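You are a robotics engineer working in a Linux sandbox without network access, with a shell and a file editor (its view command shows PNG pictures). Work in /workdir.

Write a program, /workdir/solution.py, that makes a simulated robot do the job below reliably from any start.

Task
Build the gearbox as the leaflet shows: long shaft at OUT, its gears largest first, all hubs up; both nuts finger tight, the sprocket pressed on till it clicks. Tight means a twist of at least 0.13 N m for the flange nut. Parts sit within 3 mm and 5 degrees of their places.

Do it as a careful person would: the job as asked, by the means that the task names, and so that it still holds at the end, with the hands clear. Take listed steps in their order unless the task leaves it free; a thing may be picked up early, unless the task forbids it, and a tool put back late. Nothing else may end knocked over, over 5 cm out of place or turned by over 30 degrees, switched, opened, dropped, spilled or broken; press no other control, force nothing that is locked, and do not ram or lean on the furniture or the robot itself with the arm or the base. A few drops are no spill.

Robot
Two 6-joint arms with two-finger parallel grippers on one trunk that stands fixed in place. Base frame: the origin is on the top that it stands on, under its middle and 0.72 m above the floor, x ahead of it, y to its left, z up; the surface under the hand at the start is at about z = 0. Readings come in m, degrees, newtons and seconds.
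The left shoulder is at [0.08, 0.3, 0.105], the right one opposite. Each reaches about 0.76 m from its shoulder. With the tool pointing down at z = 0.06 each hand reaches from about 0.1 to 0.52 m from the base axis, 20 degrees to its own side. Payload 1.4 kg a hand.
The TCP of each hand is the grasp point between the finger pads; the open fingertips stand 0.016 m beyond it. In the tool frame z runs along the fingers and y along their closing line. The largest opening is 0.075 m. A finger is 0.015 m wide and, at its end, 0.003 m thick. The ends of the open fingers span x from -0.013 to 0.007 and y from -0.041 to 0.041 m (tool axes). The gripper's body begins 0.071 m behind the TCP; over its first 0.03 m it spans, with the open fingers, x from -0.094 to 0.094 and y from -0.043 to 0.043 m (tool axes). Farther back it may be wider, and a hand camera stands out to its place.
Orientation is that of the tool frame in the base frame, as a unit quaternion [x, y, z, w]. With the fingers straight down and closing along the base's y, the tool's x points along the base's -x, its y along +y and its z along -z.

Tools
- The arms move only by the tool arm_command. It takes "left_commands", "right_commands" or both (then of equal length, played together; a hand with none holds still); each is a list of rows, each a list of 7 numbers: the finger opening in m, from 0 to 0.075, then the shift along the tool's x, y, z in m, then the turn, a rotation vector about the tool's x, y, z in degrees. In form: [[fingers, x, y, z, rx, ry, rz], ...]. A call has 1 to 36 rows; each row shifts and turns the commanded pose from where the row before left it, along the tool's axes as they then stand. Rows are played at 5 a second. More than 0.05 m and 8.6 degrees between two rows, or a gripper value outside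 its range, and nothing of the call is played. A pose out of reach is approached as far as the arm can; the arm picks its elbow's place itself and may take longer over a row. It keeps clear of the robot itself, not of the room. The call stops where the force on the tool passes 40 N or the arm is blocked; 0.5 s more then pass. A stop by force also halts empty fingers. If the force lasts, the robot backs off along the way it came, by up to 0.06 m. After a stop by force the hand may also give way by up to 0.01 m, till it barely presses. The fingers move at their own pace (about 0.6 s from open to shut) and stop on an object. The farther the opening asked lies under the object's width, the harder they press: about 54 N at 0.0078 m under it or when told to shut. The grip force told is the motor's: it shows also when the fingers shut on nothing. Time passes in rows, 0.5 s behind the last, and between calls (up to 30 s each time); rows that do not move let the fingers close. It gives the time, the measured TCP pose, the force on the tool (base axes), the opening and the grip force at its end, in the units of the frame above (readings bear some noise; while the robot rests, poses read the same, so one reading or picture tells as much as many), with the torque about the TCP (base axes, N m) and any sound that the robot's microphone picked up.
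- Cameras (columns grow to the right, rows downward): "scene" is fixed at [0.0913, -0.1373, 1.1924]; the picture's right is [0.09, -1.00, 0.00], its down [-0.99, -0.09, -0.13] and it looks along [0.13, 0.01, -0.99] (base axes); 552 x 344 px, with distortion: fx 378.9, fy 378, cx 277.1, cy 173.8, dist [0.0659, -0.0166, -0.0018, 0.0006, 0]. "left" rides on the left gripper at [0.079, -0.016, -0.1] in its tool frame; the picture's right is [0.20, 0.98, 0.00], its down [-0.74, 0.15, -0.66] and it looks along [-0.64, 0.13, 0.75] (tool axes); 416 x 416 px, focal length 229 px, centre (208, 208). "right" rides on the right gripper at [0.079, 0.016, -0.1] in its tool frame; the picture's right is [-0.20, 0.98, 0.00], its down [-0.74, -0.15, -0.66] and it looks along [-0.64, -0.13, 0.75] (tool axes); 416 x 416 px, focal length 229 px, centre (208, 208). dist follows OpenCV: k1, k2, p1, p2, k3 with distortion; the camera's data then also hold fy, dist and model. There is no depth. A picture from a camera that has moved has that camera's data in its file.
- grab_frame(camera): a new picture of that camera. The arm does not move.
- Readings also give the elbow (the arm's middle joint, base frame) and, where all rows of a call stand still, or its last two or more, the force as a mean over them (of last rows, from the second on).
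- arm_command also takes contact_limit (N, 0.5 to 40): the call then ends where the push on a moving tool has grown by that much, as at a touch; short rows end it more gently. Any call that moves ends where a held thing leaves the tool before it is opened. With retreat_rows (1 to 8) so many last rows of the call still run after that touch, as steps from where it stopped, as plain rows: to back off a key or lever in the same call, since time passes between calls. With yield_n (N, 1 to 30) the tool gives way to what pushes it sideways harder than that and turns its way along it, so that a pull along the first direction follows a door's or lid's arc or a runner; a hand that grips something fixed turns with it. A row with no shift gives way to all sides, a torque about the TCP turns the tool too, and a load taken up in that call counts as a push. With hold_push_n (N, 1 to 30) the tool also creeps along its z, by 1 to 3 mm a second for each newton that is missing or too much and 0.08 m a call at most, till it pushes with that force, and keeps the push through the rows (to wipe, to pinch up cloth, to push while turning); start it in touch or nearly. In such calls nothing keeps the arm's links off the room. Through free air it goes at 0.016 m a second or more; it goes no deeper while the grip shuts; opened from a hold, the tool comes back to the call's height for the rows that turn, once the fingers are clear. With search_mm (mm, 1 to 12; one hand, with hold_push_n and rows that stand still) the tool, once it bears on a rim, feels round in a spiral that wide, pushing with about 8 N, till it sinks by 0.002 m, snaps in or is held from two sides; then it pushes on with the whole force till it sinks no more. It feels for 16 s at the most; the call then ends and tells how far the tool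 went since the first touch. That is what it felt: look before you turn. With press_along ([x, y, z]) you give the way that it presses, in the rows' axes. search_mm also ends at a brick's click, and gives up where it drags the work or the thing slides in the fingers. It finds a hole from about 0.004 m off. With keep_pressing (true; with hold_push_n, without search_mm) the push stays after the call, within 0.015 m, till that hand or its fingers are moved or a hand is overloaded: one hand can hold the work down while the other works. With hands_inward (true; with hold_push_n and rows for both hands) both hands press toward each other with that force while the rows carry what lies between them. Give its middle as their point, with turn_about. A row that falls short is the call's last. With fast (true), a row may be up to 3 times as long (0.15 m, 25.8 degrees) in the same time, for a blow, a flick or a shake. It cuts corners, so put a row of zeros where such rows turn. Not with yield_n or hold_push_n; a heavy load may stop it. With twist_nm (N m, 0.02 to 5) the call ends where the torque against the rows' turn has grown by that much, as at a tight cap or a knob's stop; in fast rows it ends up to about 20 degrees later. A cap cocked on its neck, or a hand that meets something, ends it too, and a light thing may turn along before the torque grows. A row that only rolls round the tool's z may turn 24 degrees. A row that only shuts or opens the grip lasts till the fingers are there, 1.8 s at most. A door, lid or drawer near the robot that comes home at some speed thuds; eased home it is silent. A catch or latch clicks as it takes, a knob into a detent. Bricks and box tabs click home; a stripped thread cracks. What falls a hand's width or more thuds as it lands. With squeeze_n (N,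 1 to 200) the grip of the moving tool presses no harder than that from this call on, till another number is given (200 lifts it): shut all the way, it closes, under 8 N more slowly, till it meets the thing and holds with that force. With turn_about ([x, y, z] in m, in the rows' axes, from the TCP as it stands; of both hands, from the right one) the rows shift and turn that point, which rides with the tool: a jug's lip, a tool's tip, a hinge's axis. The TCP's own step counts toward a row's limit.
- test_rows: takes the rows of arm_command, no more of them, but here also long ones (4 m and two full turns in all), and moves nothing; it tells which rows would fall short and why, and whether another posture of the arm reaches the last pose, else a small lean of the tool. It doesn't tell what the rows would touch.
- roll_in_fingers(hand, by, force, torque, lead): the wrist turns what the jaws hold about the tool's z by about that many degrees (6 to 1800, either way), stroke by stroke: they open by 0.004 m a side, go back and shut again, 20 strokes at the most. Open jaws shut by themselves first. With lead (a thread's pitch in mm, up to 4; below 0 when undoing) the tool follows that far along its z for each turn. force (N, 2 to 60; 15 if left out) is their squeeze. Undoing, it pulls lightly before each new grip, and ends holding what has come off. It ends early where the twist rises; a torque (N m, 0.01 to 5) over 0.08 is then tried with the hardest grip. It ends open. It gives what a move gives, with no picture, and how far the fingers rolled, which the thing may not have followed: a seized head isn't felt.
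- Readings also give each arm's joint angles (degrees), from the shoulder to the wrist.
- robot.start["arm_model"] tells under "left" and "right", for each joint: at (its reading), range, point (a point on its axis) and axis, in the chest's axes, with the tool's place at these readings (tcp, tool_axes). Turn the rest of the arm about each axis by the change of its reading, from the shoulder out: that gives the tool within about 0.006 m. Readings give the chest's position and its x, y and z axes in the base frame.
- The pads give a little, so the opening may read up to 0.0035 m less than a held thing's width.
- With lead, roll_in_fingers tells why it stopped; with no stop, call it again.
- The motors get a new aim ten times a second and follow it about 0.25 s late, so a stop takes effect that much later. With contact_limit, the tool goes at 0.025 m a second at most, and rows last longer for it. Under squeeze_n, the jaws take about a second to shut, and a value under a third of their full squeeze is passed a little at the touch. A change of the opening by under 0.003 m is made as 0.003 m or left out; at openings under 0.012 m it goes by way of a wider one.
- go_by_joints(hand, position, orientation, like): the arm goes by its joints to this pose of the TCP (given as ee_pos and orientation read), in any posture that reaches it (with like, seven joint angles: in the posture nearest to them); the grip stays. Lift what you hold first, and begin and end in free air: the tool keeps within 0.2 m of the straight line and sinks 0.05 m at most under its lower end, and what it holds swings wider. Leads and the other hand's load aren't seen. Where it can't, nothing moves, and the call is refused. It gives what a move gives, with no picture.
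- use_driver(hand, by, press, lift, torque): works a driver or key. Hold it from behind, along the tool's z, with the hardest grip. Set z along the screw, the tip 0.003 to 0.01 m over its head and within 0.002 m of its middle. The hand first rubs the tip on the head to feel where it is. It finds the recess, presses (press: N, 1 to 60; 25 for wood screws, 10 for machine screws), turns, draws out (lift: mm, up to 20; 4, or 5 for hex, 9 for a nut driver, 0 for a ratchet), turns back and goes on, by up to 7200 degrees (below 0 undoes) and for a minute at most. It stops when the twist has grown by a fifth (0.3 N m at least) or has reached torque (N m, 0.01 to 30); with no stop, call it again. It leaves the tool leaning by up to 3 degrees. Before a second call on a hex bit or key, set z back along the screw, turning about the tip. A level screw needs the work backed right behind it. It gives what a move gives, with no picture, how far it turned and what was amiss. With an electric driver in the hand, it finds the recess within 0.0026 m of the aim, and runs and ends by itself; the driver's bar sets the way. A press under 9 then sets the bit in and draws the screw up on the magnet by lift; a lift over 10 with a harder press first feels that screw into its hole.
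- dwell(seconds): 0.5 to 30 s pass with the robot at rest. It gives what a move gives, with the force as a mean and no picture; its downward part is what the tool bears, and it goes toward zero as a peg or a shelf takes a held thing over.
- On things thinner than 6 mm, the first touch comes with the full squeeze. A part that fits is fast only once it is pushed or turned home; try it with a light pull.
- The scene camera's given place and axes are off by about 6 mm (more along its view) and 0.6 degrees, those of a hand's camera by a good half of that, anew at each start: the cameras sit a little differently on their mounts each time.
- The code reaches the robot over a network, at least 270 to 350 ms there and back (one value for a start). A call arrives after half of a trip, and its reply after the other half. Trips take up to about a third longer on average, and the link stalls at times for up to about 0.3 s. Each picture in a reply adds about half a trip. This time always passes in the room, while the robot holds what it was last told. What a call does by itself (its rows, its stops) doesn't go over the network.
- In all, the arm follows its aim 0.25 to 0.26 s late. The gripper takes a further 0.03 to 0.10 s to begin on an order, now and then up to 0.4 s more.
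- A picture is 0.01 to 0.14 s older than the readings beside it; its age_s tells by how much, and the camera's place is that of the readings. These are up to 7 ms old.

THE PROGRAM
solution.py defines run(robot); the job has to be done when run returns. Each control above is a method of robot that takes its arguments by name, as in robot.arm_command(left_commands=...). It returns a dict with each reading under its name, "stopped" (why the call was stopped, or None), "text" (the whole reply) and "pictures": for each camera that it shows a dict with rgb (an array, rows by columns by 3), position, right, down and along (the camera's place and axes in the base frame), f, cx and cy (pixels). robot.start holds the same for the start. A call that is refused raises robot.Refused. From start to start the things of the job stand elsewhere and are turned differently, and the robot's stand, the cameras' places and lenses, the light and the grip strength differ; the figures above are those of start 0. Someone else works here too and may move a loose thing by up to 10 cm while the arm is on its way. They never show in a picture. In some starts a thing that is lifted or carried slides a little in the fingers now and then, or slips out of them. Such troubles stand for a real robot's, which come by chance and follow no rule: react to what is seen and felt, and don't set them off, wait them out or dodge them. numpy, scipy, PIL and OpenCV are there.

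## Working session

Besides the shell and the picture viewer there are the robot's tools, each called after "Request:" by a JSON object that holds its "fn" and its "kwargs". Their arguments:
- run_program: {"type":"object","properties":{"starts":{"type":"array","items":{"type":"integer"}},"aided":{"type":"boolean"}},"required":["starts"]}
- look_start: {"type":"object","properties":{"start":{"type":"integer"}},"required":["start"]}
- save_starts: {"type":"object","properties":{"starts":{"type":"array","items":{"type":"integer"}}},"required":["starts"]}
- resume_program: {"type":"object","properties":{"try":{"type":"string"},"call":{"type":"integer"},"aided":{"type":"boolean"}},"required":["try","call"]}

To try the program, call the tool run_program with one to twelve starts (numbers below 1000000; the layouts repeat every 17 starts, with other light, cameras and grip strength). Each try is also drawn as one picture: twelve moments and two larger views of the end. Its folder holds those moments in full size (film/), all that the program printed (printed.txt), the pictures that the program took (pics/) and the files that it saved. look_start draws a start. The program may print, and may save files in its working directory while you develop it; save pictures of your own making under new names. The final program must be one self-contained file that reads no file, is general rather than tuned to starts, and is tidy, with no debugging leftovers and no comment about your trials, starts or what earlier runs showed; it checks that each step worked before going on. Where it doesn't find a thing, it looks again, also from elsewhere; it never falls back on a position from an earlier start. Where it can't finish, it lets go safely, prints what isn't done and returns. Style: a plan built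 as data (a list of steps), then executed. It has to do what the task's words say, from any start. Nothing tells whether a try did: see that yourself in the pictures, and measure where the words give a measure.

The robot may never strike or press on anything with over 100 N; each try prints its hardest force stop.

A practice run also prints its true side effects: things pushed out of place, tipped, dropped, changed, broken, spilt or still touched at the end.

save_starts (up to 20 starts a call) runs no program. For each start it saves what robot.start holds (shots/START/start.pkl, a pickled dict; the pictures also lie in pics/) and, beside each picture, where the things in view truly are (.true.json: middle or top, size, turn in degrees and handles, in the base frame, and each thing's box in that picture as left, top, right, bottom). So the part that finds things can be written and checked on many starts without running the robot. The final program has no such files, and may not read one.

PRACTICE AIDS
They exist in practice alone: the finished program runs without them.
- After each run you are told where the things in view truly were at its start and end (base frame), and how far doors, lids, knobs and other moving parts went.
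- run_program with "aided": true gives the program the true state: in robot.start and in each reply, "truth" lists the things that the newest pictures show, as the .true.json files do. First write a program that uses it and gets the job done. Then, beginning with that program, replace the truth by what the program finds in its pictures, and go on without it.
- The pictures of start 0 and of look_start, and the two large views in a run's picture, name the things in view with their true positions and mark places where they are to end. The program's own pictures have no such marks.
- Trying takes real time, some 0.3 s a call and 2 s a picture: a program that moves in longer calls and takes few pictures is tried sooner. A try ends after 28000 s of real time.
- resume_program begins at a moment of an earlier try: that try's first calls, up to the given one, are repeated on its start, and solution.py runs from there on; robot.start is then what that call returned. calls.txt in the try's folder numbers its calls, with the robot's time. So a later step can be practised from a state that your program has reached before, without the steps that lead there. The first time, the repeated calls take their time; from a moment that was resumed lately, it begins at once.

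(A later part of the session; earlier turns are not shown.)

```bash
cd /workdir; sed -n 160,275p src/b_shapes.py; sed -n 1,8p src/c_vision.py; cat src/d_belief.py
```

```text
FINGER_BACK = np.array([5.0, -3.6, -12.9, -20.7, -27.5, -37.9, -48.2, -56.2, -90.0])
FINGER_FRONT = 7.0


def finger_lines(width, sign):
    """A finger's front outer, front inner and back inner edge in the tool's frame."""
    front, inner, outer = 0 * FINGER_Z + FINGER_FRONT, width / 2 + FINGER_INNER, width / 2 + FINGER_OUTER
    return np.c_[front, sign * outer, FINGER_Z], np.c_[front, sign * inner, FINGER_Z], np.c_[FINGER_BACK, sign * inner, FINGER_Z]


def finger_edges(width):
    def edges(eye):
        rows = []
        for sign in (1, -1):
            outer, front, back = finger_lines(width, sign)
            rows.append(line(outer[0], front[0], X + Z, DARK, 1.0))
            for corners, normal in ((outer[:-1], sign * Y), (back[1:-2], -sign * Y)):
                rows += [line(first, second, normal, DARK) for first, second in zip(corners, corners[1:])]
        return np.vstack(rows)
    return edges


def ring(height, radius, contrast, gap, y=0.0):
    """Marks round a level circle. Marks are edge points whose normal is as long as the edge is blunt."""
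    normals = np.array([level(angle) for angle in np.arange(16) * np.pi / 8])
    return edge_rows([0, y, height] + radius * normals, np.cross(Z, normals), normals * gap * MM, contrast)


def stripe(first, second, outward, contrast, gap, spacing):
    return line(np.array(first), np.array(second), np.array(outward) * gap * MM, contrast, spacing)


def housing_marks():
    rows = []
    for sign in (1, -1):
        rows += [ring(SEAT_TOP, 20.5, 2 * RIDGE, 7, sign * SEAT_Y)]
        for end in (1, -1):
            corners = [corner * [end, sign, 1] for corner in RIM]
            for first, second in zip(corners, corners[1:]):
                outward = np.cross(second - first, Z) / length(second - first) * end * sign
                rows += [stripe(first, second, outward, RIDGE, 5, 15), stripe(first, second, outward, DARK, 14, 15)]
    return np.vstack(rows)


def leaflet_marks():
    foot, rise = LEAFLET_HALF * Y, LEAFLET_TALL * (Z + np.tan(LEAFLET_LEAN) * X)
    return np.vstack([stripe(first, second, outward, LIGHT + STEEL / 2, 5, spacing) for first, second, outward, spacing in
                      ((-foot, foot, -X, 15), (foot, foot + rise, Y, 25), (-foot, rise - foot, -Y, 25))])


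def bridge_marks():
    rows = [ring(BRIDGE_TALL, 11.1, BRONZE, 2, sign * SEAT_Y) for sign in (1, -1)]
    return np.vstack(rows + [stripe([x, -85, BRIDGE_TALL], [x, 85, BRIDGE_TALL], np.sign(x) * X, STEEL, 3, 9) for x in (19, -19)])


@dataclass(frozen=True)
class Shape:
    """How a kind of thing looks and what room it takes.

    solids are upright cylinders (x, y, radius, foot, top); period is the turn that leaves it the same;
    paint is a circle (height, radius) and the hue there, against that of the bench.
    """
    edges: Callable
    solids: tuple = ()
    period: float = 0.0
    marks: np.ndarray = None
    paint: tuple = ()
    teeth: int = 0

    @property
    def tall(self):
        return max(solid[4] for solid in self.solids) * MM


def shaft_shape(tall):
    """Its marks and paint are those of a shaft that stands in the rack."""
    return Shape(shaft_edges(tall), ((0, 0, SHAFT_RADIUS, 0, tall - 1.5), (0, 0, 12, SHAFT_PIN, COLLAR_TOP)), 0.0,
                 ring(RACK_FOOT + COLLAR_TOP, 12, STEEL - RED, 2.5), (RACK_TOP, 17, HUES["wood"]))


def gear_shape(colour, teeth):
    marks = [ring(GEAR_TALL, HUB, TINTS[colour], 2), ring(GEAR_TALL, 8.85, -TINTS[colour], 2), ring(8, 1.25 * teeth + 1, STEEL + DARK / 2, 4)]
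    return Shape(gear_edges(colour), ((0, 0, 1.25 * (teeth + 2), 0, TEETH_TALL), (0, 0, HUB, TEETH_TALL, GEAR_TALL)), 0.0,
                 np.vstack(marks), (GEAR_TALL, 11, HUES[colour]), teeth)


TEETH = {"small red gear": 14, "large red gear": 26, "small yellow gear": 16, "large yellow gear": 24,
         "small blue gear": 17, "large blue gear": 23, "small green gear": 15, "large green gear": 25}
POSTS = tuple(solid for y in (POST_Y, -POST_Y)
              for solid in ((0, y, 14.5, 0, 60), (0, y, 12.5, 60, POST_TOP), (0, y, 5, POST_TOP, STUD_TOP)))
WALL = tuple((x * end, y * sign, 5, 0, 28.5) for first, second in zip(RIM, RIM[1:]) for end in (1, -1) for sign in (1, -1)
             for x, y in line(first, second, X, RIDGE, 11)[:, :2] / MM)
FLOOR = tuple((0, y, 56, 0, 14) for y in (-45, 0, 45)) + tuple((x, y, 11, 0, 14) for x in (-64, 64) for y in (-78, 78))
BEARING_MARKS = np.vstack([ring(BEARING_TALL, 12.75, -RIDGE, 3), ring(8, 18, STEEL, 3)])
NUT_MARKS = np.vstack([ring(5, 9.5, 0.7 * BRASS, 3), ring(NUT_TALL, 5, DARK, 2)])
SPROCKET_MARKS = np.vstack([ring(3, 25, DARK / 2, 4), ring(3, 25, STEEL, 4), ring(SPROCKET_TALL, 7.4, DARK, 2)])
SHAPES = {
    "housing": Shape(housing_edges, POSTS + WALL + FLOOR, np.pi, housing_marks()),
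    "leaflet": Shape(leaflet_edges, (), 2 * np.pi, leaflet_marks()),
    "rack": Shape(rack_edges, tuple((0, y, 20, 0, RACK_TOP) for y in range(-36, 37, 18)), np.pi),
    "bearing": Shape(bearing_edges, ((0, 0, 17.5, 0, BEARING_TALL),), 0.0, BEARING_MARKS, (BEARING_TALL, 9.3, HUES["steel"])),
    "long shaft": shaft_shape(128),
    "short shaft": shaft_shape(106),
    "bridge": Shape(bridge_edges, tuple((0, y, 19, 0, BRIDGE_TALL) for y in range(-85, 86, 17)), np.pi,
                    bridge_marks(), (BRIDGE_TALL, 8, HUES["steel"])),
    "nut": Shape(nut_edges, ((0, 0, 10.5, 0, FLANGE_TALL), (0, 0, NUT_FLAT, FLANGE_TALL, NUT_TALL)), 60 * DEG,
                 NUT_MARKS, (6, 7, HUES["brass"])),
    "sprocket": Shape(sprocket_edges, ((0, 0, 27, 0.5, SPROCKET_DISC), (0, 0, SPROCKET_HUB, SPROCKET_DISC, SPROCKET_TALL)),
                      2 * np.pi / SPROCKET_TEETH, SPROCKET_MARKS, (SPROCKET_TALL, 11, HUES["steel"])),
    **{name: gear_shape(name.split()[1], teeth) for name, teeth in TEETH.items()},
}


# -------------------------------------------------------------------- vision

STRONG = 0.12
GLINT_TRUST = 0.03  # a bright line on a rounded edge wanders with the light




# -------------------------------------------------------------------- belief

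class Belief:
    """The Kalman filter. Its members keep their own estimates and get a slot in the covariance."""

    SIZE = 216

    def __init__(self):
        self.spread = np.zeros((self.SIZE, self.SIZE))
        self.members = []

    def enrol(self, member, sigmas):
        first = self.members[-1].slot.stop if self.members else 0
        member.slot = slice(first, first + len(sigmas))
        self.members.append(member)
        self.reset(member, sigmas)

    def reset(self, member, sigmas):
        self.fade(member.slot, 0.0)
        self.loosen(member.slot, sigmas)

    def fade(self, slot, kept):
        self.spread[slot] *= np.reshape(kept, (-1, 1))
        self.spread[:, slot] *= kept

    def loosen(self, slot, sigmas):
        self.spread[slot, slot] += np.diag(np.square(sigmas))

    def update(self, slope, noise, information, target):
        """Takes in a measurement of slope @ state + noise, given in information form."""
        shared = self.spread @ slope.T
        gain = shared @ np.linalg.inv(np.eye(len(slope)) + information @ (slope @ shared + noise))
        change = gain @ target
        self.spread -= gain @ information @ shared.T
        self.spread = (self.spread + self.spread.T) / 2
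        for member in self.members:
            member.correct(change[member.slot])


def sigmas_of(lean, yaw, across, up):
    """Standard deviations of an upright thing's twist, from degrees and mm."""
    return np.array([lean * DEG, lean * DEG, yaw * DEG, across * MM, across * MM, up * MM])


class Body:
    """Something with an uncertain pose in its parent's frame; with no parent, in the base frame."""

    def __init__(self, belief, local, sigmas, parent=None):
        self.belief, self.local, self.parent = belief, local, parent
        belief.enrol(self, sigmas)

    @property
    def pose(self):
        return self.parent.pose @ self.local if self.parent else self.local

    @property
    def position(self):
        return self.pose[:3, 3]

    def correct(self, change):
        self.local = twisted(self.local, change)

    def slope(self):
        """The derivative of its twist in the base frame by the filter's state."""
        if not self.parent:
            return np.eye(6, Belief.SIZE, self.slot.start)
        outer = self.parent.pose
        slope = lever(outer[:3, :3] @ self.local[:3, 3]) @ self.parent.slope()
        slope[:, self.slot] = both_parts(outer[:3, :3])
        return slope

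    def slope_against(self, other):
        return self.slope() - lever(self.position - other.pose[:3, 3]) @ other.slope()

    def doubt_against(self, other):
        """The standard deviation of its level position as seen from the other."""
        slope = self.slope_against(other)[3:5]
        return np.sqrt(np.linalg.eigvalsh(slope @ self.belief.spread @ slope.T)[-1])

    def put(self, parent, local, sigmas):
        self.parent, self.local = parent, local
        self.belief.reset(self, sigmas)


class Thing(Body):
    def __init__(self, belief, kind):
        super().__init__(belief, np.eye(4), np.zeros(6))
        self.kind, self.shape, self.known = kind, SHAPES[kind], False

    def put(self, parent, local, sigmas):
        super().put(parent, local, sigmas)
        self.known = True

    def solids(self):
        """Its cylinders in the base frame."""
        solids = np.reshape(self.shape.solids, (-1, 5)) * MM
        middles = carry(self.pose, np.c_[solids[:, :2], solids[:, 3:].mean(1)])
        halves = (solids[:, 4] - solids[:, 3]) / 2
        return np.c_[middles[:, :2], solids[:, 2], middles[:, 2] - halves, middles[:, 2] + halves]


class Hand:
    """Where a tool truly is. Each joint errs by an offset, a give under load, a scale and a drift."""

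    OFFSET = np.array([2.5, 2.5, 2.5, 2.5, 2.5, 2.5]) * DEG
    GIVE = np.array([0.0, 0.15, 0.3, 0.5, 0.5, 0.0]) * DEG
    SCALE = np.array([0.6, 0.6, 0.6, 0.6, 0.6, 0.6]) * DEG
    DRIFT = np.array([0.2, 0.15, 0.15, 0.25, 0.25, 0.25]) * DEG

    def __init__(self, belief, start, side):
        self.belief, self.side, self.linkage = belief, side, Linkage(start, side)
        self.errors = np.zeros((4, 6))
        belief.enrol(self, np.r_[self.OFFSET, self.GIVE, self.SCALE, self.DRIFT])
        self.home = self.joints = self.linkage.from_reading(start[side + "_joint angles"])
        self.width = start[side + "_width"]
        picture = start["pictures"][side]
        sign = 1 if side == "left" else -1
        axes = np.array([[0.2029 * sign, 0.9792, 0], [-0.7382, 0.1530 * sign, -0.6570], [-0.6434, 0.1333 * sign, 0.7539]]).T
        self.mount = frame(Rotation.from_matrix(axes).as_matrix(), np.array([78.9, -16.45 * sign, -100.1]) * MM)
        self.camera = Body(belief, self.mount, np.repeat([0.25 * DEG, 3 * MM], 3), self)
        self.read(View(picture).told @ inverse(self.mount))

    def factors(self, joints):
        loads = self.linkage.loads(*self.linkage.forward(joints)[1:])
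        return np.array([np.ones(6), loads, joints - self.home, np.ones(6)])

    def read(self, told):
        """Takes in the tool's pose as the motors tell it."""
        joints = self.linkage.solve(told)
        kept = np.exp(-abs(joints - self.joints) / (20 * DEG) - length(joints - self.joints) / (120 * DEG))
        drift = slice(self.slot.stop - 6, self.slot.stop)
        self.belief.fade(drift, kept)
        self.belief.loosen(drift, self.DRIFT * np.sqrt(1 - kept ** 2))
        self.errors[3] *= kept
        self.told, self.joints, self.now = told, joints, self.factors(joints)
        self.correct(np.zeros(24))

    def correct(self, change):
        self.errors += change.reshape(4, 6)
        self.pose, spots, hinges = self.linkage.forward(self.joints + (self.errors * self.now).sum(0))
        self.by_joints = np.hstack([hinges, np.cross(hinges, spots[6] - spots[:6])]).T

    def slope(self):
        slope = np.zeros((6, Belief.SIZE))
        slope[:, self.slot] = np.tile(self.by_joints, 4) * self.now.ravel()
        return slope

    def joints_for(self, pose):
        """What the joints read when the tool truly has this pose."""
        joints = self.linkage.solve(pose)
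        return joints - (self.errors * self.factors(joints - self.errors[0])).sum(0)
```

```bash
cd /workdir; cat src/e_arm.py src/f_room.py
```

```text
# ---------------------------------------------------------------------- arms

OPEN, NEAREST = 0.075, 0.17
PINCH, FINGERTIP = np.array([[1, 0, 10], [2, 0, 15]]) * MM
GUARDED_HAND = np.array([[-35, 0, -86, 80], [97, 0, -109, 20], [0, 0, -10, 30]]) * MM
TIP_BEYOND, TIP_HALF = 5 * MM, 6 * MM


def finger_balls():
    """Points on the faces of the shut finger at +y, in mm, with no radius."""
    balls = []
    for z in np.arange(15, -72, -5.0):
        back, inner, outer = (np.interp(-z, -FINGER_Z, table) for table in (FINGER_BACK, FINGER_INNER, FINGER_OUTER))
        back = min(back, -2)
        balls += [(x, y, z, 0) for x in np.linspace(FINGER_FRONT, back, 2 + int((FINGER_FRONT - back) / 9)) for y in (inner, outer)]
        balls += [(FINGER_FRONT, y, z, 0) for y in np.arange(inner + 7, outer - 3, 7)]
    return np.array(balls)


def hull_balls(side, width):
    """Balls (x, y, z, radius) in the tool's frame that stand for fingers, body and camera."""
    finger = FINGER_BALLS + [0, width / MM / 2, 0, 0]
    half, sign = max(43, width / MM / 2 + 30) - 12, 1 if side == "left" else -1
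    palm = [(x, y, -83, 12) for x in np.linspace(-82, 4, 8) for y in np.linspace(-half, half, 7)]
    body = [(-44, 0, z, 32) for z in (-110, -135, -160)]
    camera = [(85, -17 * sign, -106, 24)] + [(x, -8 * sign, -125, 14) for x in (0, 20, 40, 60)]
    return np.vstack([finger, finger * [1, -1, 1, 1], palm, body, camera]) * MM


FINGER_BALLS = finger_balls()


class Arm(Hand):
    """Moves one arm through poses that are given in the true frame."""

    MOST_ROWS = 36

    def __init__(self, robot, belief, side):
        super().__init__(belief, robot.start, side)
        self.robot, self.reply = robot, robot.start
        self.opening, self.held, self.heard = OPEN, None, set()
        self.aim, self.trail = self.told, np.zeros(6)
        self.foot = self.linkage.base * [1, 1, 0]

    def note(self, reply):
        self.reply, self.width = reply, reply[self.side + "_width"]
        self.heard.update(sound for sound in ("snap", "click") if sound in str(reply.get("heard")))
        self.read(frame(Rotation.from_quat(reply[self.side + "_orientation"]).as_matrix(), reply[self.side + "_ee_pos"]))

    @property
    def force(self):
        return np.array(self.reply[self.side + "_contact_force"])

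    def slack(self, pose):
        return self.linkage.slack(self.linkage.solve(pose) - self.errors[0])

    def still(self, count=1):
        return [[self.opening, 0, 0, 0, 0, 0, 0]] * count

    def rows(self, poses, step):
        """The rows that take the aim through these poses, allowing for how the tool trails it."""
        rows = []
        for pose in poses:
            goal = twisted(self.linkage.forward(self.joints_for(pose))[0], self.trail)
            twist = twist_between(self.aim, goal)
            for following in between(self.aim, goal, int(max(length(twist[3:]) / step, length(twist[:3]) / (8.4 * DEG))) + 1):
                change = inverse(self.aim) @ following
                rows.append([self.opening, *change[:3, 3].tolist(), *(turn_vector(change[:3, :3]) / DEG).tolist()])
                self.aim = following
        return rows

    def play(self, rows, **options):
        """Plays the rows; tells why they were cut short, if they were."""
        for first in range(0, len(rows), self.MOST_ROWS):
            self.note(self.robot.arm_command(**{self.side + "_commands": rows[first:first + self.MOST_ROWS]}, **options))
            stop = self.reply["stopped"] or next((key for key in self.reply if "out of reach" in key), None)
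            if stop:
                self.aim = twisted(self.told, self.trail)
                return stop
        return None

    def follow(self, poses, step=0.045, rest=1):
        stop = self.play(self.rows(poses, step) + self.still(rest))
        if stop:
            raise Trouble(f"the {self.side} arm was stopped: {stop}")

    def miss(self, pose):
        """How far the tool is from a pose, with a degree counting as a millimetre."""
        twist = twist_between(self.pose, pose)
        return max(length(twist[3:]), length(twist[:3]) / DEG * MM)

    def learn_trail(self, gain):
        self.trail += gain * (twist_between(self.told, self.aim) - self.trail)

    def settle(self, pose, within=1.0 * MM, tries=4):
        """Brings the tool to a pose in free air. The joints stick and slip, so corrections are damped."""
        for _ in range(tries):
            if self.miss(pose) < within:
                break
            gap = twist_between(self.pose, pose)
            self.follow([twisted(pose, -gap * MM / length(gap[3:]) * 2), pose] if length(gap[3:]) > 6 * MM else [pose], 0.015)
            self.learn_trail(0.6)

    def set_opening(self, opening, **options):
        self.opening = float(np.clip(opening, 0, OPEN))
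        self.play(self.still(3), **options)

    def lifted(self, pose, height):
        """The pose moved to that height, tilted outward and drawn in no more than the arm needs."""
        outward = level(heading(pose[:3, 3] - self.linkage.base))
        for cost in range(12):
            for drawn in range(cost // 2 + 1):
                axes = turn(np.cross(outward, Z) * 5 * DEG * (cost - 2 * drawn)) @ pose[:3, :3]
                moved = frame(axes, pose[:3, 3] * [1, 1, 0] + height * Z - 0.02 * drawn * outward)
                if self.slack(moved) > 2.5 * DEG:
                    return moved
        return None

    def drawn_in(self, pose, distance):
        outward = pose[:3, 3] * [1, 1, 0] - self.foot
        return shifted(pose, -np.clip(length(outward) - NEAREST, 0, distance) * level(heading(outward)))

    def balls(self, pose, hull):
        """The hull at a pose, with the wrist and the forearm, in the base frame."""
        spots = self.linkage.forward(self.linkage.solve(pose))[1]
        limbs = np.vstack([spots[4], np.linspace(spots[3], spots[2], 6)])
        return np.vstack([np.c_[carry(pose, hull[:, :3]), hull[:, 3]], np.c_[limbs, np.full(7, 0.045)]])

    def guarded(self, pose):
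        """Balls round the hand, the forearm and, the last five, the upper arm; the robot keeps them clear of itself."""
        spots = self.linkage.forward(self.linkage.solve(pose))[1]
        limbs = np.vstack([spots[4], np.linspace(spots[3], spots[2], 5), np.linspace(spots[2], spots[1], 6)[1:]])
        return np.vstack([np.c_[carry(pose, GUARDED_HAND[:, :3]), GUARDED_HAND[:, 3]], np.c_[limbs, np.full(len(limbs), 0.069)]])

    def poised(self, swing, reach, roll=0.0, tilt=0.0):
        """A pose above all that stands on the bench, or None."""
        return self.lifted(frame(tool_axes(swing + roll, tilt), self.foot + reach * level(swing)), 0.19)


# ---------------------------------------------------------------------- room

KINDS = ["housing", "rack", "leaflet", "long shaft", "short shaft", "bridge", "sprocket",
         "bearing", "bearing", "nut", "nut", *TEETH]
MAST = [[0, 0, 0.055, 0, 0.03], [0, 0, 0.048, 0, 0.11]] + [[0.025 - 0.36 * z, 0, 0.036, z - 0.03, z + 0.03] for z in np.arange(0.12, 0.6, 0.05)]
STAND = np.array([[0.06, 0.3, 0.06, 0, 0.16], [0.06, -0.3, 0.06, 0, 0.16], *MAST])
GUARDED_STAND = np.array([[0.06, 0.3, 0.04, 0.088], [0.06, -0.3, 0.04, 0.088]]
                         + [[min(0.025 - 0.36 * z, 0), 0, z, 0.036] for z in np.arange(0.03, 0.6, 0.04)])
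ON_TABLE = sigmas_of(0.3, 0, 4, 0.3)


def gaps(balls, solids):
    """The least distance between balls and upright cylinders."""
    low, high = balls[:, :2].min(0) - 0.08, balls[:, :2].max(0) + 0.08
    near = ((solids[:, :2] + solids[:, 2:3] > low) & (solids[:, :2] - solids[:, 2:3] < high)).all(1)
    solids = np.float32(solids[near & (solids[:, 4] > (balls[:, 2] - balls[:, 3]).min() - 0.04)])
    if not len(solids):
        return 0.04
    x, y, z, radius = np.float32(balls[balls[:, 2] - balls[:, 3] < solids[:, 4].max() + 0.04]).T[..., None]
    across = np.hypot(x - solids[:, 0], y - solids[:, 1]) - solids[:, 2]
    up = np.maximum(solids[:, 3] - z, z - solids[:, 4])
    distance = np.hypot(np.maximum(across, 0), np.maximum(up, 0)) + np.minimum(np.maximum(across, up), 0)
    return float((distance - radius).min(initial=0.04))


class Room:
    """The robot's picture of its workplace: what is where, and how to get about in it."""

    MATCH_NOISE = np.diag(sigmas_of(0.1, 0.1, 0.1, 0.1) ** 2)

    def __init__(self, robot):
        self.robot, self.belief = robot, Belief()
        self.arms = [Arm(robot, self.belief, side) for side in SIDES]
        self.things = [Thing(self.belief, kind) for kind in KINDS]
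        self.housing, self.rack, self.leaflet, *self.parts = self.things
        self.rests, self.idle = {}, {arm: GUARDED_STAND for arm in self.arms}
        self.view, self.seen = None, {}

    @property
    def arm(self):
        """The arm that stands nearer to the housing."""
        return min(self.arms, key=lambda arm: length(arm.foot - self.housing.position))

    @property
    def ahead(self):
        return heading(self.housing.pose[:3, 0])

    def other(self, arm):
        return self.arms[arm is self.arms[0]]

    def known(self, *but):
        return [thing for thing in self.things if thing.known and thing not in but]

    def named(self, kind):
        return next(thing for thing in self.things if thing.kind == kind)

    def solids(self, *but):
        return np.vstack([STAND] + [thing.solids() for thing in self.known(*but)])

    # ----- looking

    def weigh(self, slope, outline, least=0.45, window=None):
        """Matches an outline and, if enough of it is found, learns from it."""
        match = outline.match(slope @ self.belief.spread @ slope.T + self.MATCH_NOISE if window is None else np.diag(window ** 2))
        if match is None or match.count < 14:
            return None
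        if match.score > least * match.count / (match.count + 10) and match.share > least:
            self.belief.update(slope, self.MATCH_NOISE, match.information, match.target)
            return True
        return False

    def picture(self, arm):
        view = View(self.robot.grab_frame(camera=arm.side)["pictures"][arm.side])
        arm.read(view.told @ inverse(arm.mount))
        view.pose = arm.camera.pose
        if arm.width > 0.02 and not arm.held:
            slope = arm.slope() - lever(arm.pose[:3, 3] - arm.camera.position) @ arm.camera.slope()
            self.weigh(slope, Outline(view, Shape(finger_edges(arm.width / MM)), arm.pose, [], masked=False), 0.6)
            view.pose = arm.camera.pose
        view.hide_gripper(arm.pose, arm.width)
        return view

    def sight(self, arm, view, thing, window=None):
        """Whether the thing is where it is believed to be; None if the view can't tell."""
        view.pose = arm.camera.pose
        outline = Outline(view, thing.shape, thing.pose, self.solids(thing))
        return self.weigh(thing.slope_against(arm.camera), outline, window=window)

    def look(self, arm, *things):
        """Takes a picture and tells for each of these things whether it shows it."""
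        self.view = self.picture(arm)
        others = [thing for thing in self.known(self.leaflet) if length(thing.position - arm.camera.position) < 0.38]
        self.seen = {thing: self.sight(arm, self.view, thing) for thing in dict.fromkeys([self.housing, *things, *others])}
        self.view.pose = arm.camera.pose
        return [self.seen[thing] for thing in things]

    # ----- getting about

    def leaflet_gaps(self, points):
        x, y, z = np.moveaxis(carry(inverse(self.leaflet.pose), points), -1, 0)
        before = z * np.sin(LEAFLET_LEAN) - x * np.cos(LEAFLET_LEAN)
        return np.max([before, abs(y) - LEAFLET_HALF * MM, z - LEAFLET_TALL * MM, x - 0.2], 0)

    def wall_gaps(self, points):
        return BENCH_BACK * MM - carry(inverse(self.housing.pose), points)[..., 0]

    def leeway(self, arm, pose):
        """About how far the robot is from stopping the arm for meeting the stand or the other arm at rest."""
        own, others = arm.guarded(pose)[:-5, None], self.idle[self.other(arm)]
        return (length(own[..., :3] - others[:, :3]) - own[..., 3] - others[:, 3]).min()

    def clearance(self, arm, pose, hull, solids):
        """How near the arm comes to anything at that pose; the fingers may touch the bench."""
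        balls = arm.balls(pose, hull)
        middles, radii = balls[:, :3], balls[:, 3]
        return min(gaps(balls[:-3], solids), (middles[:, 2] - radii)[radii > 0.0115].min(), self.leeway(arm, pose) / 2 + 0.007,
                   (self.leaflet_gaps(middles) - radii).min() - 0.005, (self.wall_gaps(middles) - radii).min() - 0.025)

    def hull(self, arm):
        """The arm's hull with what it holds."""
        balls = hull_balls(arm.side, max(arm.opening, arm.width))
        if arm.held:
            rims = [[x + radius * np.cos(angle), y + radius * np.sin(angle), z] for x, y, radius, foot, top in arm.held.shape.solids
                    for z in np.linspace(foot, top, 2 + int((top - foot) / 15)) for angle in np.linspace(0, 2 * np.pi, int(4 + radius / 1.5), endpoint=False)]
            balls = np.vstack([balls, np.c_[carry(arm.held.local, np.array(rims) * MM), np.zeros(len(rims))]])
        return balls

    def column(self, arm, pose, height):
        """Poses straight up from this one, or None if the arm doesn't get that high."""
        count = int(np.ceil((height - pose[2, 3]) / 0.03))
        poses = [pose] + [arm.lifted(pose, z) for z in np.linspace(pose[2, 3], height, max(count, 0) + 1)[1:]]
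        return None if any(pose is None for pose in poses) else poses

    def sweep(self, arm, first, second):
        """Poses between two others, with the joints moving evenly."""
        start, end = arm.linkage.solve(first), arm.linkage.solve(second)
        count = int(max(abs(end - start).max() / (7 * DEG), length(second[:3, 3] - first[:3, 3]) / 0.025)) + 1
        return [arm.linkage.forward(joints)[0] for joints in np.linspace(start, end, count + 1)[1:-1]]

    def route(self, arm, goal):
        """Up, across and down, as low as leaves room; drawn in toward the arm's foot if that is needed."""
        hull, solids = self.hull(arm), self.solids(arm.held)
        best, best_gap = None, -np.inf
        for drawn in (0, 0.05, 0.1, 0.2):
            for height in (0.07, 0.1, 0.13, 0.16, 0.19, 0.22, 0.25, 0.28):
                up, down = self.column(arm, arm.pose, height), self.column(arm, goal, height)
                if up is None or down is None:
                    break
                inner = [arm.drawn_in(pose, drawn) for pose in (up[-1], down[-1])]
                stops = [up[-1], *(pose for pose in inner if drawn and arm.slack(pose) > 2 * DEG), down[-1]]
                across = [pose for first, second in zip(stops, stops[1:]) for pose in self.sweep(arm, first, second) + [second]][:-1]
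                gap = min((min(self.clearance(arm, pose, hull, solids), carry(pose, hull[:, :3])[:, 2].min() - 0.015)
                           for pose in across), default=1)
                if gap > best_gap:
                    best, best_gap = up[1:] + across + down[::-1], gap
                if gap > 0.022:
                    return best
            if best_gap > 0.012:
                break
        if best_gap < 0.004:
            raise Trouble(f"no free way for the {arm.side} arm")
        return best

    def travel(self, arm, goal):
        arm.follow(self.route(arm, goal))
        arm.learn_trail(0.9)
        arm.settle(goal, 5 * MM, 2)

    def choose_rest(self, arm):
        """A pose out to the arm's own side; an arm that stands near the wall is drawn in and stays short of it."""
        side = np.sign(arm.foot[1])
        swing, reach = (side * 85 * DEG, 0.28) if self.wall_gaps(arm.foot) > 0.5 else (self.ahead - side * 50 * DEG, NEAREST)
        self.rests[arm] = arm.poised(swing, reach, tilt=20 * DEG)
        self.idle[arm] = np.vstack([GUARDED_STAND, arm.guarded(self.rests[arm])])

    def park(self, arm):
        if arm.miss(self.rests[arm]) > 0.03:
            self.travel(arm, self.rests[arm])
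```

```bash
cd /workdir; cat src/g_search.py
```

```text
# -------------------------------------------------------------------- search

PART_KINDS = list(dict.fromkeys(KINDS[3:]))


def window_of(shape):
    """How far a thing may be from where the votes put it."""
    return sigmas_of(0.5, 2 if shape.period >= np.pi else 30 * bool(shape.period), 2, 1)


class Scout(Room):
    """Finds the housing with the scene camera and the parts with the hands' cameras."""

    def __init__(self, robot):
        super().__init__(robot)
        self.cells, self.outlooks = None, []

    def draw_in(self, arm, swing=0.0):
        """Lifts the hand and draws it toward the arm's foot, which needs no knowledge of the room."""
        goal = arm.poised(heading(arm.pose[:3, 3] - arm.foot) + swing, NEAREST, tilt=20 * DEG)
        up = self.column(arm, arm.pose, 0.19)
        arm.follow(up + self.sweep(arm, up[-1], goal) + [goal])
        arm.learn_trail(0.9)

    def find_housing(self):
        """Finds the housing, and the leaflet behind it; moves the arms aside if they hide them."""
        for swing in (0.0, -30 * DEG, -30 * DEG):
            for arm in self.arms:
                self.draw_in(arm, np.sign(arm.foot[1]) * swing)
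            view = View(self.robot.grab_frame(camera="scene")["pictures"]["scene"])
            overhead = Overhead(view, [0.4, 0], 0.66, 0.004)
            score, pose = overhead.candidates(SHAPES["housing"], 1)[0]
            housing = upright(pose[:3, 3], wrap(heading(pose[:3, 0]), np.pi))
            leaflets = [pose for score, pose in overhead.candidates(SHAPES["leaflet"], 30)
                        if score > 0.55 and pose[:3, 0] @ housing[:3, 0] > 0.9 and 0.1 < (inverse(housing) @ pose)[0, 3] < 0.3]
            if score > 0.42 and leaflets:
                self.housing.put(None, housing, sigmas_of(0.02, 2.5, 14, 0.1))
                self.leaflet.put(self.housing, inverse(housing) @ leaflets[0], sigmas_of(0.1, 2, 10, 1))
                return
        raise Trouble("found no housing with a leaflet behind it")

    def stand_before(self, arm, back, roll):
        """Takes the hand that far before the housing, rolled by so many degrees, if there is room."""
        toward = self.housing.position - arm.foot
        pose = arm.poised(heading(toward), max(length(toward) - back, NEAREST), roll * DEG, 10 * DEG)
        if pose is None or self.clearance(arm, pose, self.hull(arm), self.solids()) < 0.015:
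            return False
        self.travel(arm, pose)
        return True

    def get_bearings(self, arm, stops):
        """Learns how the arm errs from looks at the housing; tells how many showed it."""
        self.park(self.other(arm))
        return sum(bool(self.stand_before(arm, *stop) and self.look(arm, self.housing)[0]) for stop in stops)

    def vacant(self, point, view, *but):
        """Whether a part could stand there, in plain sight."""
        x, y, _ = carry(inverse(self.housing.pose), point) / MM
        sight = np.linspace(point, view.eye, 30)
        return (BENCH_FRONT < x < BENCH_BACK and abs(y) < BENCH_HALF and self.leaflet_gaps(sight).min() > 0.005
                and gaps(np.array([[*point[:2], 0.008, 0]]), self.solids(*but)) > 0.006)

    def likeness(self, shape, pose, vote):
        """How much the last picture looks like a thing of that shape there."""
        score = vote * self.view.paint_match(shape, pose)
        if shape.teeth and score > 0.2:
            score *= 2 * self.view.teeth_match(shape, pose)
        match = score > 0.2 and Outline(self.view, shape, pose, self.solids(self.rack, *self.parts)).match(np.diag(window_of(shape) ** 2))
        return score * match.share ** 2 if match and match.count >= 14 else 0.0

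    def discover(self, arm):
        """Goes through the last picture for parts that are not known to be where it shows them."""
        view, found = self.view, []
        overhead = Overhead(view, view.eye + view.pose[:3, 2] * 0.6 * view.eye[2], 0.26, 0.002)
        for kind in PART_KINDS:
            for vote, pose in overhead.candidates(SHAPES[kind], 8):
                pose = shifted(pose, ("shaft" in kind) * RACK_FOOT * MM * Z)
                found.append((self.likeness(SHAPES[kind], pose, vote), kind, pose))
        for score, kind, pose in sorted(found, key=lambda entry: -entry[0]):
            spot = pose[:3, 3]
            rival = max((other for other, name, at in found if name != kind and length(at[:3, 3] - spot) < 0.02), default=0)
            astray = [part for part in self.parts if part.kind == kind and not self.seen.get(part) and
                      (not part.known or not part.parent and length(part.position - spot) < 0.16)]
            if score > max(0.2, rival + 0.06) and astray:
                part = min(astray, key=lambda part: (not part.known or length(part.position - spot) > 0.03, part.known))
                if self.vacant(spot, view, part, *[self.rack] * ("shaft" in kind)):
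                    self.adopt(arm, part, pose)
        shafts = self.named("long shaft"), self.named("short shaft")
        if not self.rack.known and all(shaft.known for shaft in shafts):
            first, second = (shaft.position * [1, 1, 0] for shaft in shafts)
            self.rack.put(None, upright((first + second) / 2, heading(second - first) - np.pi / 2), sigmas_of(0.05, 3, 10, 0.2))

    def adopt(self, arm, part, pose):
        window = window_of(part.shape)
        part.put(None, pose, sigmas_of(0.3, window[2] / DEG, 100, 0.3))
        self.seen[part] = part.known = bool(self.sight(arm, self.view, part, window))
        self.view.pose = arm.camera.pose

    def coverage(self, view):
        """How well a view shows a part on each cell of the bench."""
        sight = view.eye - self.cells
        quality = np.clip((0.48 - length(sight)) / 0.12, 0, 1) * np.clip((sight[:, 2] / length(sight) - 0.45) / 0.25, 0, 1)
        for offset in (X, -X, Y, -Y):
            near = np.flatnonzero(quality)
            if len(near):
                quality[near] *= view.shows(view.project(self.cells[near] + 0.03 * offset))
        near = np.flatnonzero(quality)
        quality[near] *= ~hidden_by(self.cells[near], view.eye, self.solids(*self.parts), -0.012)
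        quality[near] *= self.leaflet_gaps(np.linspace(self.cells[near], view.eye, 12)).min(0) > 0.01
        return quality

    def plan_outlooks(self):
        """Lists the poses from which a hand can look at the bench, with what each would show."""
        grid = itertools.product(range(BENCH_FRONT + 50, BENCH_BACK - 30, 30), range(90 - BENCH_HALF, BENCH_HALF - 60, 30), [10])
        cells = carry(self.housing.pose, np.array(list(grid)) * MM)
        self.cells = np.array([cell for cell in cells if self.leaflet_gaps(cell) > 0.02 and gaps(np.array([[*cell, 0]]), self.solids()) > 0.01])
        for arm in self.arms:
            view, hull, solids = View(self.robot.start["pictures"][arm.side]), hull_balls(arm.side, OPEN), self.solids()
            view.pose = arm.camera.pose
            view.hide_gripper(arm.pose, OPEN)
            for swing, reach, roll in itertools.product(np.arange(-130, 131, 15) * DEG, np.arange(0.18, 0.55, 0.07), np.arange(-90, 91, 45) * DEG):
                pose = arm.poised(swing, reach, roll)
                if pose is not None and self.clearance(arm, pose, hull, solids) > 0.03:
                    view.pose = pose @ arm.camera.local
                    self.outlooks.append((arm, pose, self.coverage(view)))

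    def search(self, wanted, around=None, looks=24):
        """Looks where most of the bench is still unseen, or most of it round a point, until these parts are known."""
        chances = np.ones(len(self.cells)) if around is None else np.exp(-length(self.cells - around * [1, 1, 0]) / 0.06)
        outlooks = list(self.outlooks)

        def worth(outlook):
            arm, pose, quality = outlook
            return chances @ quality / (1 + length(twist_between(arm.pose, pose)[:3]) / 5 + length((arm.pose - pose)[:3, 3])
                                        + (self.other(arm).miss(self.rests[self.other(arm)]) > 0.03) / 2)

        for _ in range(looks):
            if all(part.known for part in wanted):
                break
            arm, pose, _ = outlooks.pop(int(np.argmax([worth(outlook) for outlook in outlooks])))
            self.park(self.other(arm))
            arm.opening = OPEN
            try:
                self.travel(arm, pose)
            except Trouble:
                continue
            self.look(arm)
            self.discover(arm)
            chances *= 1 - 0.9 * self.coverage(self.view)

    def survey(self):
        self.find_housing()
        for arm in self.arms:
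            self.choose_rest(arm)
        self.get_bearings(self.other(self.arm), ((0.2, 0), (0.17, 25), (0.2, -25)))
        if self.get_bearings(self.arm, ((0.12, 0), (0.06, 0), (0.04, 25), (0.06, -25))) < 2:
            raise Trouble("the hand's camera does not show the housing")
        self.plan_outlooks()
        self.search(self.parts)
```

```bash
cd /workdir; cat src/h_handling.py
```

```text
# ------------------------------------------------------------------ handling

@dataclass(frozen=True)
class Grip:
    """The fingertips' height over a part's foot, its width there, and the turn between its pairs of flats.

    sway scales how far pictures may change the held part's lean; on a small part they hardly show it.
    """
    tip: float
    width: float
    period: float = 0.0
    sway: float = 1.0

    def doubt(self, sigmas):
        return sigmas * [self.sway, self.sway, 1, 1, 1, 1]

    def fits(self, width):
        return -4.5 * MM < width - self.width < 1.5 * MM


GRIPS = {"bearing": Grip(5 * MM, 35 * MM), "long shaft": Grip(60 * MM, 15 * MM), "short shaft": Grip(40 * MM, 15 * MM),
         "bridge": Grip(2 * MM, 38 * MM, np.pi), "nut": Grip(5 * MM, 15 * MM, 60 * DEG, 0.25), "sprocket": Grip(6.5 * MM, 27 * MM),
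         **{name: Grip(12 * MM, 26 * MM) for name in TEETH}}
TILTS = np.r_[0:46:5, -6:-31:-6] * DEG
ALL_ROUND = np.arange(0, 360, 15) * DEG
SPARE = 16 * MM
ATTITUDES = list(itertools.product(np.arange(-24, 25, 12) * DEG, np.arange(-28, 69, 4) * DEG, np.array([0, 90, -90]) * DEG, (0, 3 * MM, 6 * MM)))
DIP, SLIDE_FORCE = 3 * MM, 2.0
FRESH_GRIP = np.array([0.7 * DEG, 1.5 * DEG, 0.7 * DEG, MM, 0.4 * MM, MM])


def grasp_pose(kind, foot, yaw, tilt):
    """The tool's pose on an upright part with its foot there."""
    axes = tool_axes(yaw, tilt)
    return frame(axes, foot + (GRIPS[kind].tip + TIP_BEYOND * np.cos(tilt) + TIP_HALF * abs(np.sin(tilt))) * Z - axes @ PINCH)


def poke_pose(arm, point, attitude):
    """The tool's pose with the shut fingertips at a point; an attitude is a turn, tilt and roll, and how far they stop short."""
    yaw, tilt, roll, short = attitude
    outward = heading(point - arm.foot)
    axes = tool_axes(outward + yaw, tilt) @ turn(roll * Z)
    return frame(axes, point - short * level(outward) - axes @ FINGERTIP)


def tilt_cost(tilt):
    return 1.5 * tilt + 5 * max(tilt - 25 * DEG, 0) if tilt >= 0 else 0.5 - 3 * tilt


def yaw_of(tool):
    return heading(tool[:3, 1]) - np.pi / 2


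def tilt_in_hand(thing):
    """The tool's tilt that has the held thing upright."""
    return np.arctan2(-thing.local[0, 2], -thing.local[2, 2])


@dataclass(frozen=True)
class Grasp:
    cost: float
    arm: Arm
    yaw: float
    tilt: float


@dataclass(frozen=True)
class Berth:
    """Where a part is taken or left: its foot, the straight way up from there, and the tool's possible headings."""
    foot: np.ndarray
    rise: float
    yaws: np.ndarray
    spare: float = SPARE
    sunk: float = 0.0
    tilts: tuple = (-np.pi, np.pi)


class Handler(Scout):
    """Picks parts up, puts them down, and slides them within reach."""

    def __init__(self, robot):
        super().__init__(robot)
        self.failures = []

    def misgiving(self, arm, point, yaw):
        """A cost for coming at a point the way that has failed there."""
        return sum(3 * np.exp(-(wrap(yaw - way) / (30 * DEG)) ** 2) for who, where, way in self.failures
                   if who is arm and length(where - point) < 0.02)

    def berth_of(self, thing):
        period = GRIPS[thing.kind].period
        across = heading(thing.pose[:3, 0]) + np.pi / 2
        yaws = across + np.arange(0, 2 * np.pi - 0.01, period) if period else ALL_ROUND
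        return Berth(thing.position, 0.025, yaws)

    def best_grasp(self, arm, thing, berth, tilt):
        """The best heading of the tool at a berth, or None."""
        if not berth.tilts[0] <= tilt <= berth.tilts[1]:
            return None
        hull, solids = hull_balls(arm.side, GRIPS[thing.kind].width + berth.spare), self.solids(thing)
        outward, best = heading(berth.foot - arm.linkage.base), None
        for yaw in sorted(berth.yaws, key=lambda yaw: abs(wrap(yaw - outward))):
            pose = grasp_pose(thing.kind, berth.foot, yaw, tilt)
            cost = 0.6 * abs(wrap(yaw - outward)) + tilt_cost(tilt) + self.misgiving(arm, berth.foot, yaw)
            slack = min(arm.slack(pose), arm.slack(shifted(pose, berth.rise * Z)))
            if slack < 2 * DEG or best and cost > best.cost:
                continue
            column = self.column(arm, shifted(pose, berth.rise * Z), 0.16)
            if column is None:
                continue
            gap = self.clearance(arm, pose, hull, solids) + berth.sunk
            if gap > 0.002:
                gap = min(gap, *(self.clearance(arm, above, hull, solids) for above in column[::2]))
            cost += max(0.018 - gap, 0) ** 2 / 0.008 ** 2 + max(6 * DEG - slack, 0) / (4 * DEG)
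            if gap > 0.002 and (not best or cost < best.cost):
                best = Grasp(cost, arm, yaw, tilt)
        return best

    def best_pair(self, arm, thing, source, target):
        """The cheapest grasp at one berth and its counterpart at the other, or None."""
        pairs = []
        for tilt in TILTS:
            leave = self.best_grasp(arm, thing, target, tilt)
            take = leave and self.best_grasp(arm, thing, source, tilt)
            if take:
                pairs.append((take, leave))
        return min(pairs, key=lambda pair: pair[0].cost + pair[1].cost, default=None)

    def pick(self, thing, grasp):
        arm, grip = grasp.arm, GRIPS[thing.kind]
        offset = grasp.yaw - heading(thing.pose[:3, 0])

        def goal(height=0.0):
            yaw = heading(thing.pose[:3, 0]) + offset if grip.period else grasp.yaw
            return shifted(grasp_pose(thing.kind, thing.position, yaw, grasp.tilt), height * Z)

        self.park(self.other(arm))
        self.failures.append((arm, thing.position, grasp.yaw))
        arm.opening = grip.width + SPARE
        clear = thing.shape.tall - grip.tip
        self.travel(arm, arm.lifted(goal(), goal(clear + 0.055)[2, 3]))
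        self.belief.loosen(thing.slot, ON_TABLE * [0, 0, 1, 1, 1, 0])
        self.confirm(arm, thing)
        arm.settle(arm.lifted(goal(), goal(clear + 0.008)[2, 3]), 1.5 * MM, 2)
        self.confirm(arm, thing, hidden=True)
        arm.settle(goal(), 1.2 * MM, 5)
        self.close_on(arm, thing)
        self.failures.pop()

    def confirm(self, arm, thing, hidden=False):
        """Makes sure that a part is still there, and notes where neighbours have got to."""
        there = self.look(arm, thing)[0]
        there = hidden if there is None else there
        thing.known = there
        if not there or any(self.seen.get(part) is False and not part.parent for part in self.parts):
            self.discover(arm)
        if not there:
            raise Trouble(f"the {thing.kind} is not where it was")

    def close_on(self, arm, thing):
        grip = GRIPS[thing.kind]
        arm.set_opening(0)
        if not grip.fits(arm.width):
            raise Trouble(f"the fingers did not close on the {thing.kind} as they should")
        yaw, own = yaw_of(arm.pose), heading(thing.pose[:3, 0])
        own -= wrap(own + np.pi / 2 - yaw, grip.period) if grip.period else 0
        pinch = carry(arm.pose, PINCH)
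        foot = thing.position - level(yaw + np.pi / 2) * ((thing.position - pinch) @ level(yaw + np.pi / 2))
        thing.put(arm, inverse(arm.pose) @ upright(foot, own), grip.doubt(FRESH_GRIP))
        arm.held = thing

    def holding(self, arm, foot, yaw):
        """The tool's pose that has the held part upright with its foot there."""
        thing = arm.held
        pose = upright(foot) @ inverse(thing.local)
        return upright(foot, yaw - yaw_of(pose)) @ inverse(thing.local)

    def let_go(self, arm, parent, local, sigmas, spare=SPARE):
        thing, arm.held = arm.held, None
        arm.set_opening(GRIPS[thing.kind].width + spare)
        thing.put(parent, local, sigmas)

    def free_spots(self, thing, arms):
        """Places on the table that these arms reach and that leave the most room round the thing."""
        own = thing.solids()
        balls, solids = np.c_[own[:, :2] - thing.position[:2], np.full(len(own), 0.005), own[:, 2]], self.solids(thing)
        spots = []
        for spot in itertools.product(np.arange(0.14, 0.48, 0.02), np.arange(-0.5, 0.51, 0.02), [0.0]):
            reaches = [length((spot - arm.linkage.base)[:2]) for arm in arms]
            if min(reaches) > NEAREST and max(reaches) < 0.48 and self.leaflet_gaps(balls[:, :3] + spot).min() > 0.11:
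                room = gaps(balls + [*spot, 0], solids)
                if room > 0.012:
                    spots.append((0.2 * max(max(reaches), 0.36) + max(0.24 - min(reaches), 0) - room + 0.02 * length(spot - thing.position), spot))
        roomy = [spot for _, spot in sorted(spots)]
        return spaced(roomy, 10) + spaced(sorted(roomy, key=lambda spot: length(spot - arms[-1].foot)), 6)

    def fetch(self, thing, arm, target):
        """Gets the thing into this arm's hand, by way of the table if it can't take it as the target needs."""
        grasp = arm.held and self.best_grasp(arm, thing, target, tilt_in_hand(thing))
        if grasp:
            return grasp
        self.set_aside(arm)
        for _ in range(6):
            source = self.berth_of(thing)
            direct = self.best_pair(arm, thing, source, target)
            cost, detour = total(direct) - 2.0, None
            for giver in self.arms if cost > 1.0 and "shaft" not in thing.kind else ():
                if all(self.best_grasp(giver, thing, source, tilt) is None for tilt in TILTS):
                    continue
                for spot in self.free_spots(thing, [arm, giver]):
                    stage = Berth(spot, 0.025, source.yaws)
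                    onward = self.best_pair(arm, thing, stage, target)
                    there = total(onward) < cost and self.best_pair(giver, thing, source, stage)
                    if there and total(onward) + total(there) / 2 < cost:
                        cost, detour = total(onward) + total(there) / 2, (spot, *there)
                        if total(onward) < 3.0:
                            break
            if detour:
                spot, take, leave = detour
                self.pick(thing, take)
                self.put_down(take.arm, spot, leave.yaw)
            elif direct:
                self.pick(thing, direct[0])
                return direct[1]
            elif "shaft" in thing.kind or not self.slide(thing):
                break
        raise Trouble(f"found no way to take the {thing.kind}")

    def slide_ends(self, arm, thing):
        """Where straight and free slides could end, the best place to take the thing from first."""
        own, solids, yaws, ends = thing.solids(), self.solids(thing), self.berth_of(thing).yaws, []
        for angle in heading(arm.foot - thing.position) + np.arange(0, 360, 18) * DEG:
            for count in range(1, 11):
                shift = 0.02 * count * level(angle)
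                balls, end = np.c_[own[:, :2] + shift[:2], np.full(len(own), 0.005), own[:, 2]], thing.position + shift
                if gaps(balls, solids) < 0.008 or (self.leaflet_gaps(balls[:, :3]) - balls[:, 3]).min() < 0.01:
                    break
                if count % 2 == 0:
                    grasps = (self.best_grasp(arm, thing, Berth(end, 0.025, yaws), tilt) for tilt in TILTS[2:10:2])
                    cost = min((grasp.cost for grasp in grasps if grasp), default=10 + 40 * length(end - arm.foot))
                    ends.append((cost + 10 * length(shift), end))
        return [end for _, end in sorted(ends, key=lambda entry: entry[0])]

    def slide_attitude(self, arm, thing, end):
        """The most upright attitude of the shut fingers that leaves room all the way, or None."""
        hull, solids = hull_balls(arm.side, 0), self.solids(thing)
        points = np.linspace(thing.position, end, 2 + int(length(end - thing.position) / 0.02)) + (thing.shape.tall - DIP) * Z
        for attitude in sorted(ATTITUDES, key=lambda way: abs(way[1] - 15 * DEG) + abs(way[0]) + way[3] / MM * 5 * DEG + self.misgiving(arm, thing.position, way[2])):
            poses = [poke_pose(arm, point, attitude) for point in points]
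            if all(arm.slack(pose) > 0.5 * DEG and self.clearance(arm, pose, hull, solids) > 0.005 for pose in poses):
                columns = [self.column(arm, pose, 0.16) for pose in (poses[0], poses[-1])]
                if all(columns) and all(self.clearance(arm, pose, hull, solids) > 0.005 for column in columns for pose in column):
                    return attitude
        return None

    def slide(self, thing):
        """Draws a part that can't be gripped nearer, with the fingertips in its bore; tells whether there was a way."""
        arm = min(self.arms, key=lambda arm: length(arm.foot - thing.position))
        ways = ((end, self.slide_attitude(arm, thing, end)) for end in self.slide_ends(arm, thing)[:25])
        end, attitude = next((way for way in ways if way[1]), (None, None))
        if not attitude:
            return False

        def over(foot, height):
            pose = poke_pose(arm, foot + (thing.shape.tall - DIP) * Z, attitude)
            return arm.lifted(pose, pose[2, 3] + height) if height else pose

        self.park(self.other(arm))
        self.failures.append((arm, thing.position, attitude[2]))
        arm.opening = 0.0
        self.travel(arm, over(thing.position, 0.06))
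        self.belief.loosen(thing.slot, ON_TABLE * [0, 0, 1, 1, 1, 0])
        for height in (0.025, 0.012):
            self.confirm(arm, thing, hidden=height < 0.02)
            arm.settle(over(thing.position, height), 2 * MM, 3)
        self.confirm(arm, thing, hidden=True)
        track = np.linspace(thing.position, end, 2 + int(length(end - thing.position) / 0.006))
        poses = [arm.linkage.pushing(over(foot, 0), -SLIDE_FORCE * Z) for foot in track]
        arm.follow([over(track[0], 0), poses[0]], 4 * MM, 2)
        arm.follow(poses + [over(end, 0), over(end, 0.015), over(end, 0.06)], 0.01)
        thing.put(None, upright(end, heading(thing.pose[:3, 0])), sigmas_of(0.3, 5, 8, 0.3))
        self.confirm(arm, thing)
        return True

    def put_down(self, arm, spot, yaw):
        thing = arm.held
        self.travel(arm, self.holding(arm, spot + 0.02 * Z, yaw))
        self.look(arm, thing)
        arm.follow([self.holding(arm, spot + height * Z, yaw) for height in (0.008, 0.003, 0, -0.002, -0.003)])
        self.let_go(arm, None, upright(thing.position * [1, 1, 0], heading(thing.pose[:3, 0])), ON_TABLE + [0, 0, 3 * DEG, 0, 0, 0])
        arm.follow([shifted(arm.pose, 0.025 * Z)])

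    def set_aside(self, arm):
        """Puts what the hand holds, if anything, on a free spot of the bench."""
        thing = arm.held
        for spot in self.free_spots(thing, [arm]) if thing else ():
            grasp = self.best_grasp(arm, thing, Berth(spot, 0.025, ALL_ROUND), tilt_in_hand(thing))
            if grasp:
                return self.put_down(arm, spot, grasp.yaw)
        if thing:
            raise Trouble(f"found no place to put the {thing.kind} down")


def spaced(spots, count):
    """The first few spots that lie well apart."""
    chosen = []
    for spot in map(np.array, spots):
        if len(chosen) < count and all(length(spot - other) > 0.035 for other in chosen):
            chosen.append(spot)
    return chosen


def total(pair):
    return pair[0].cost + pair[1].cost if pair else np.inf
```

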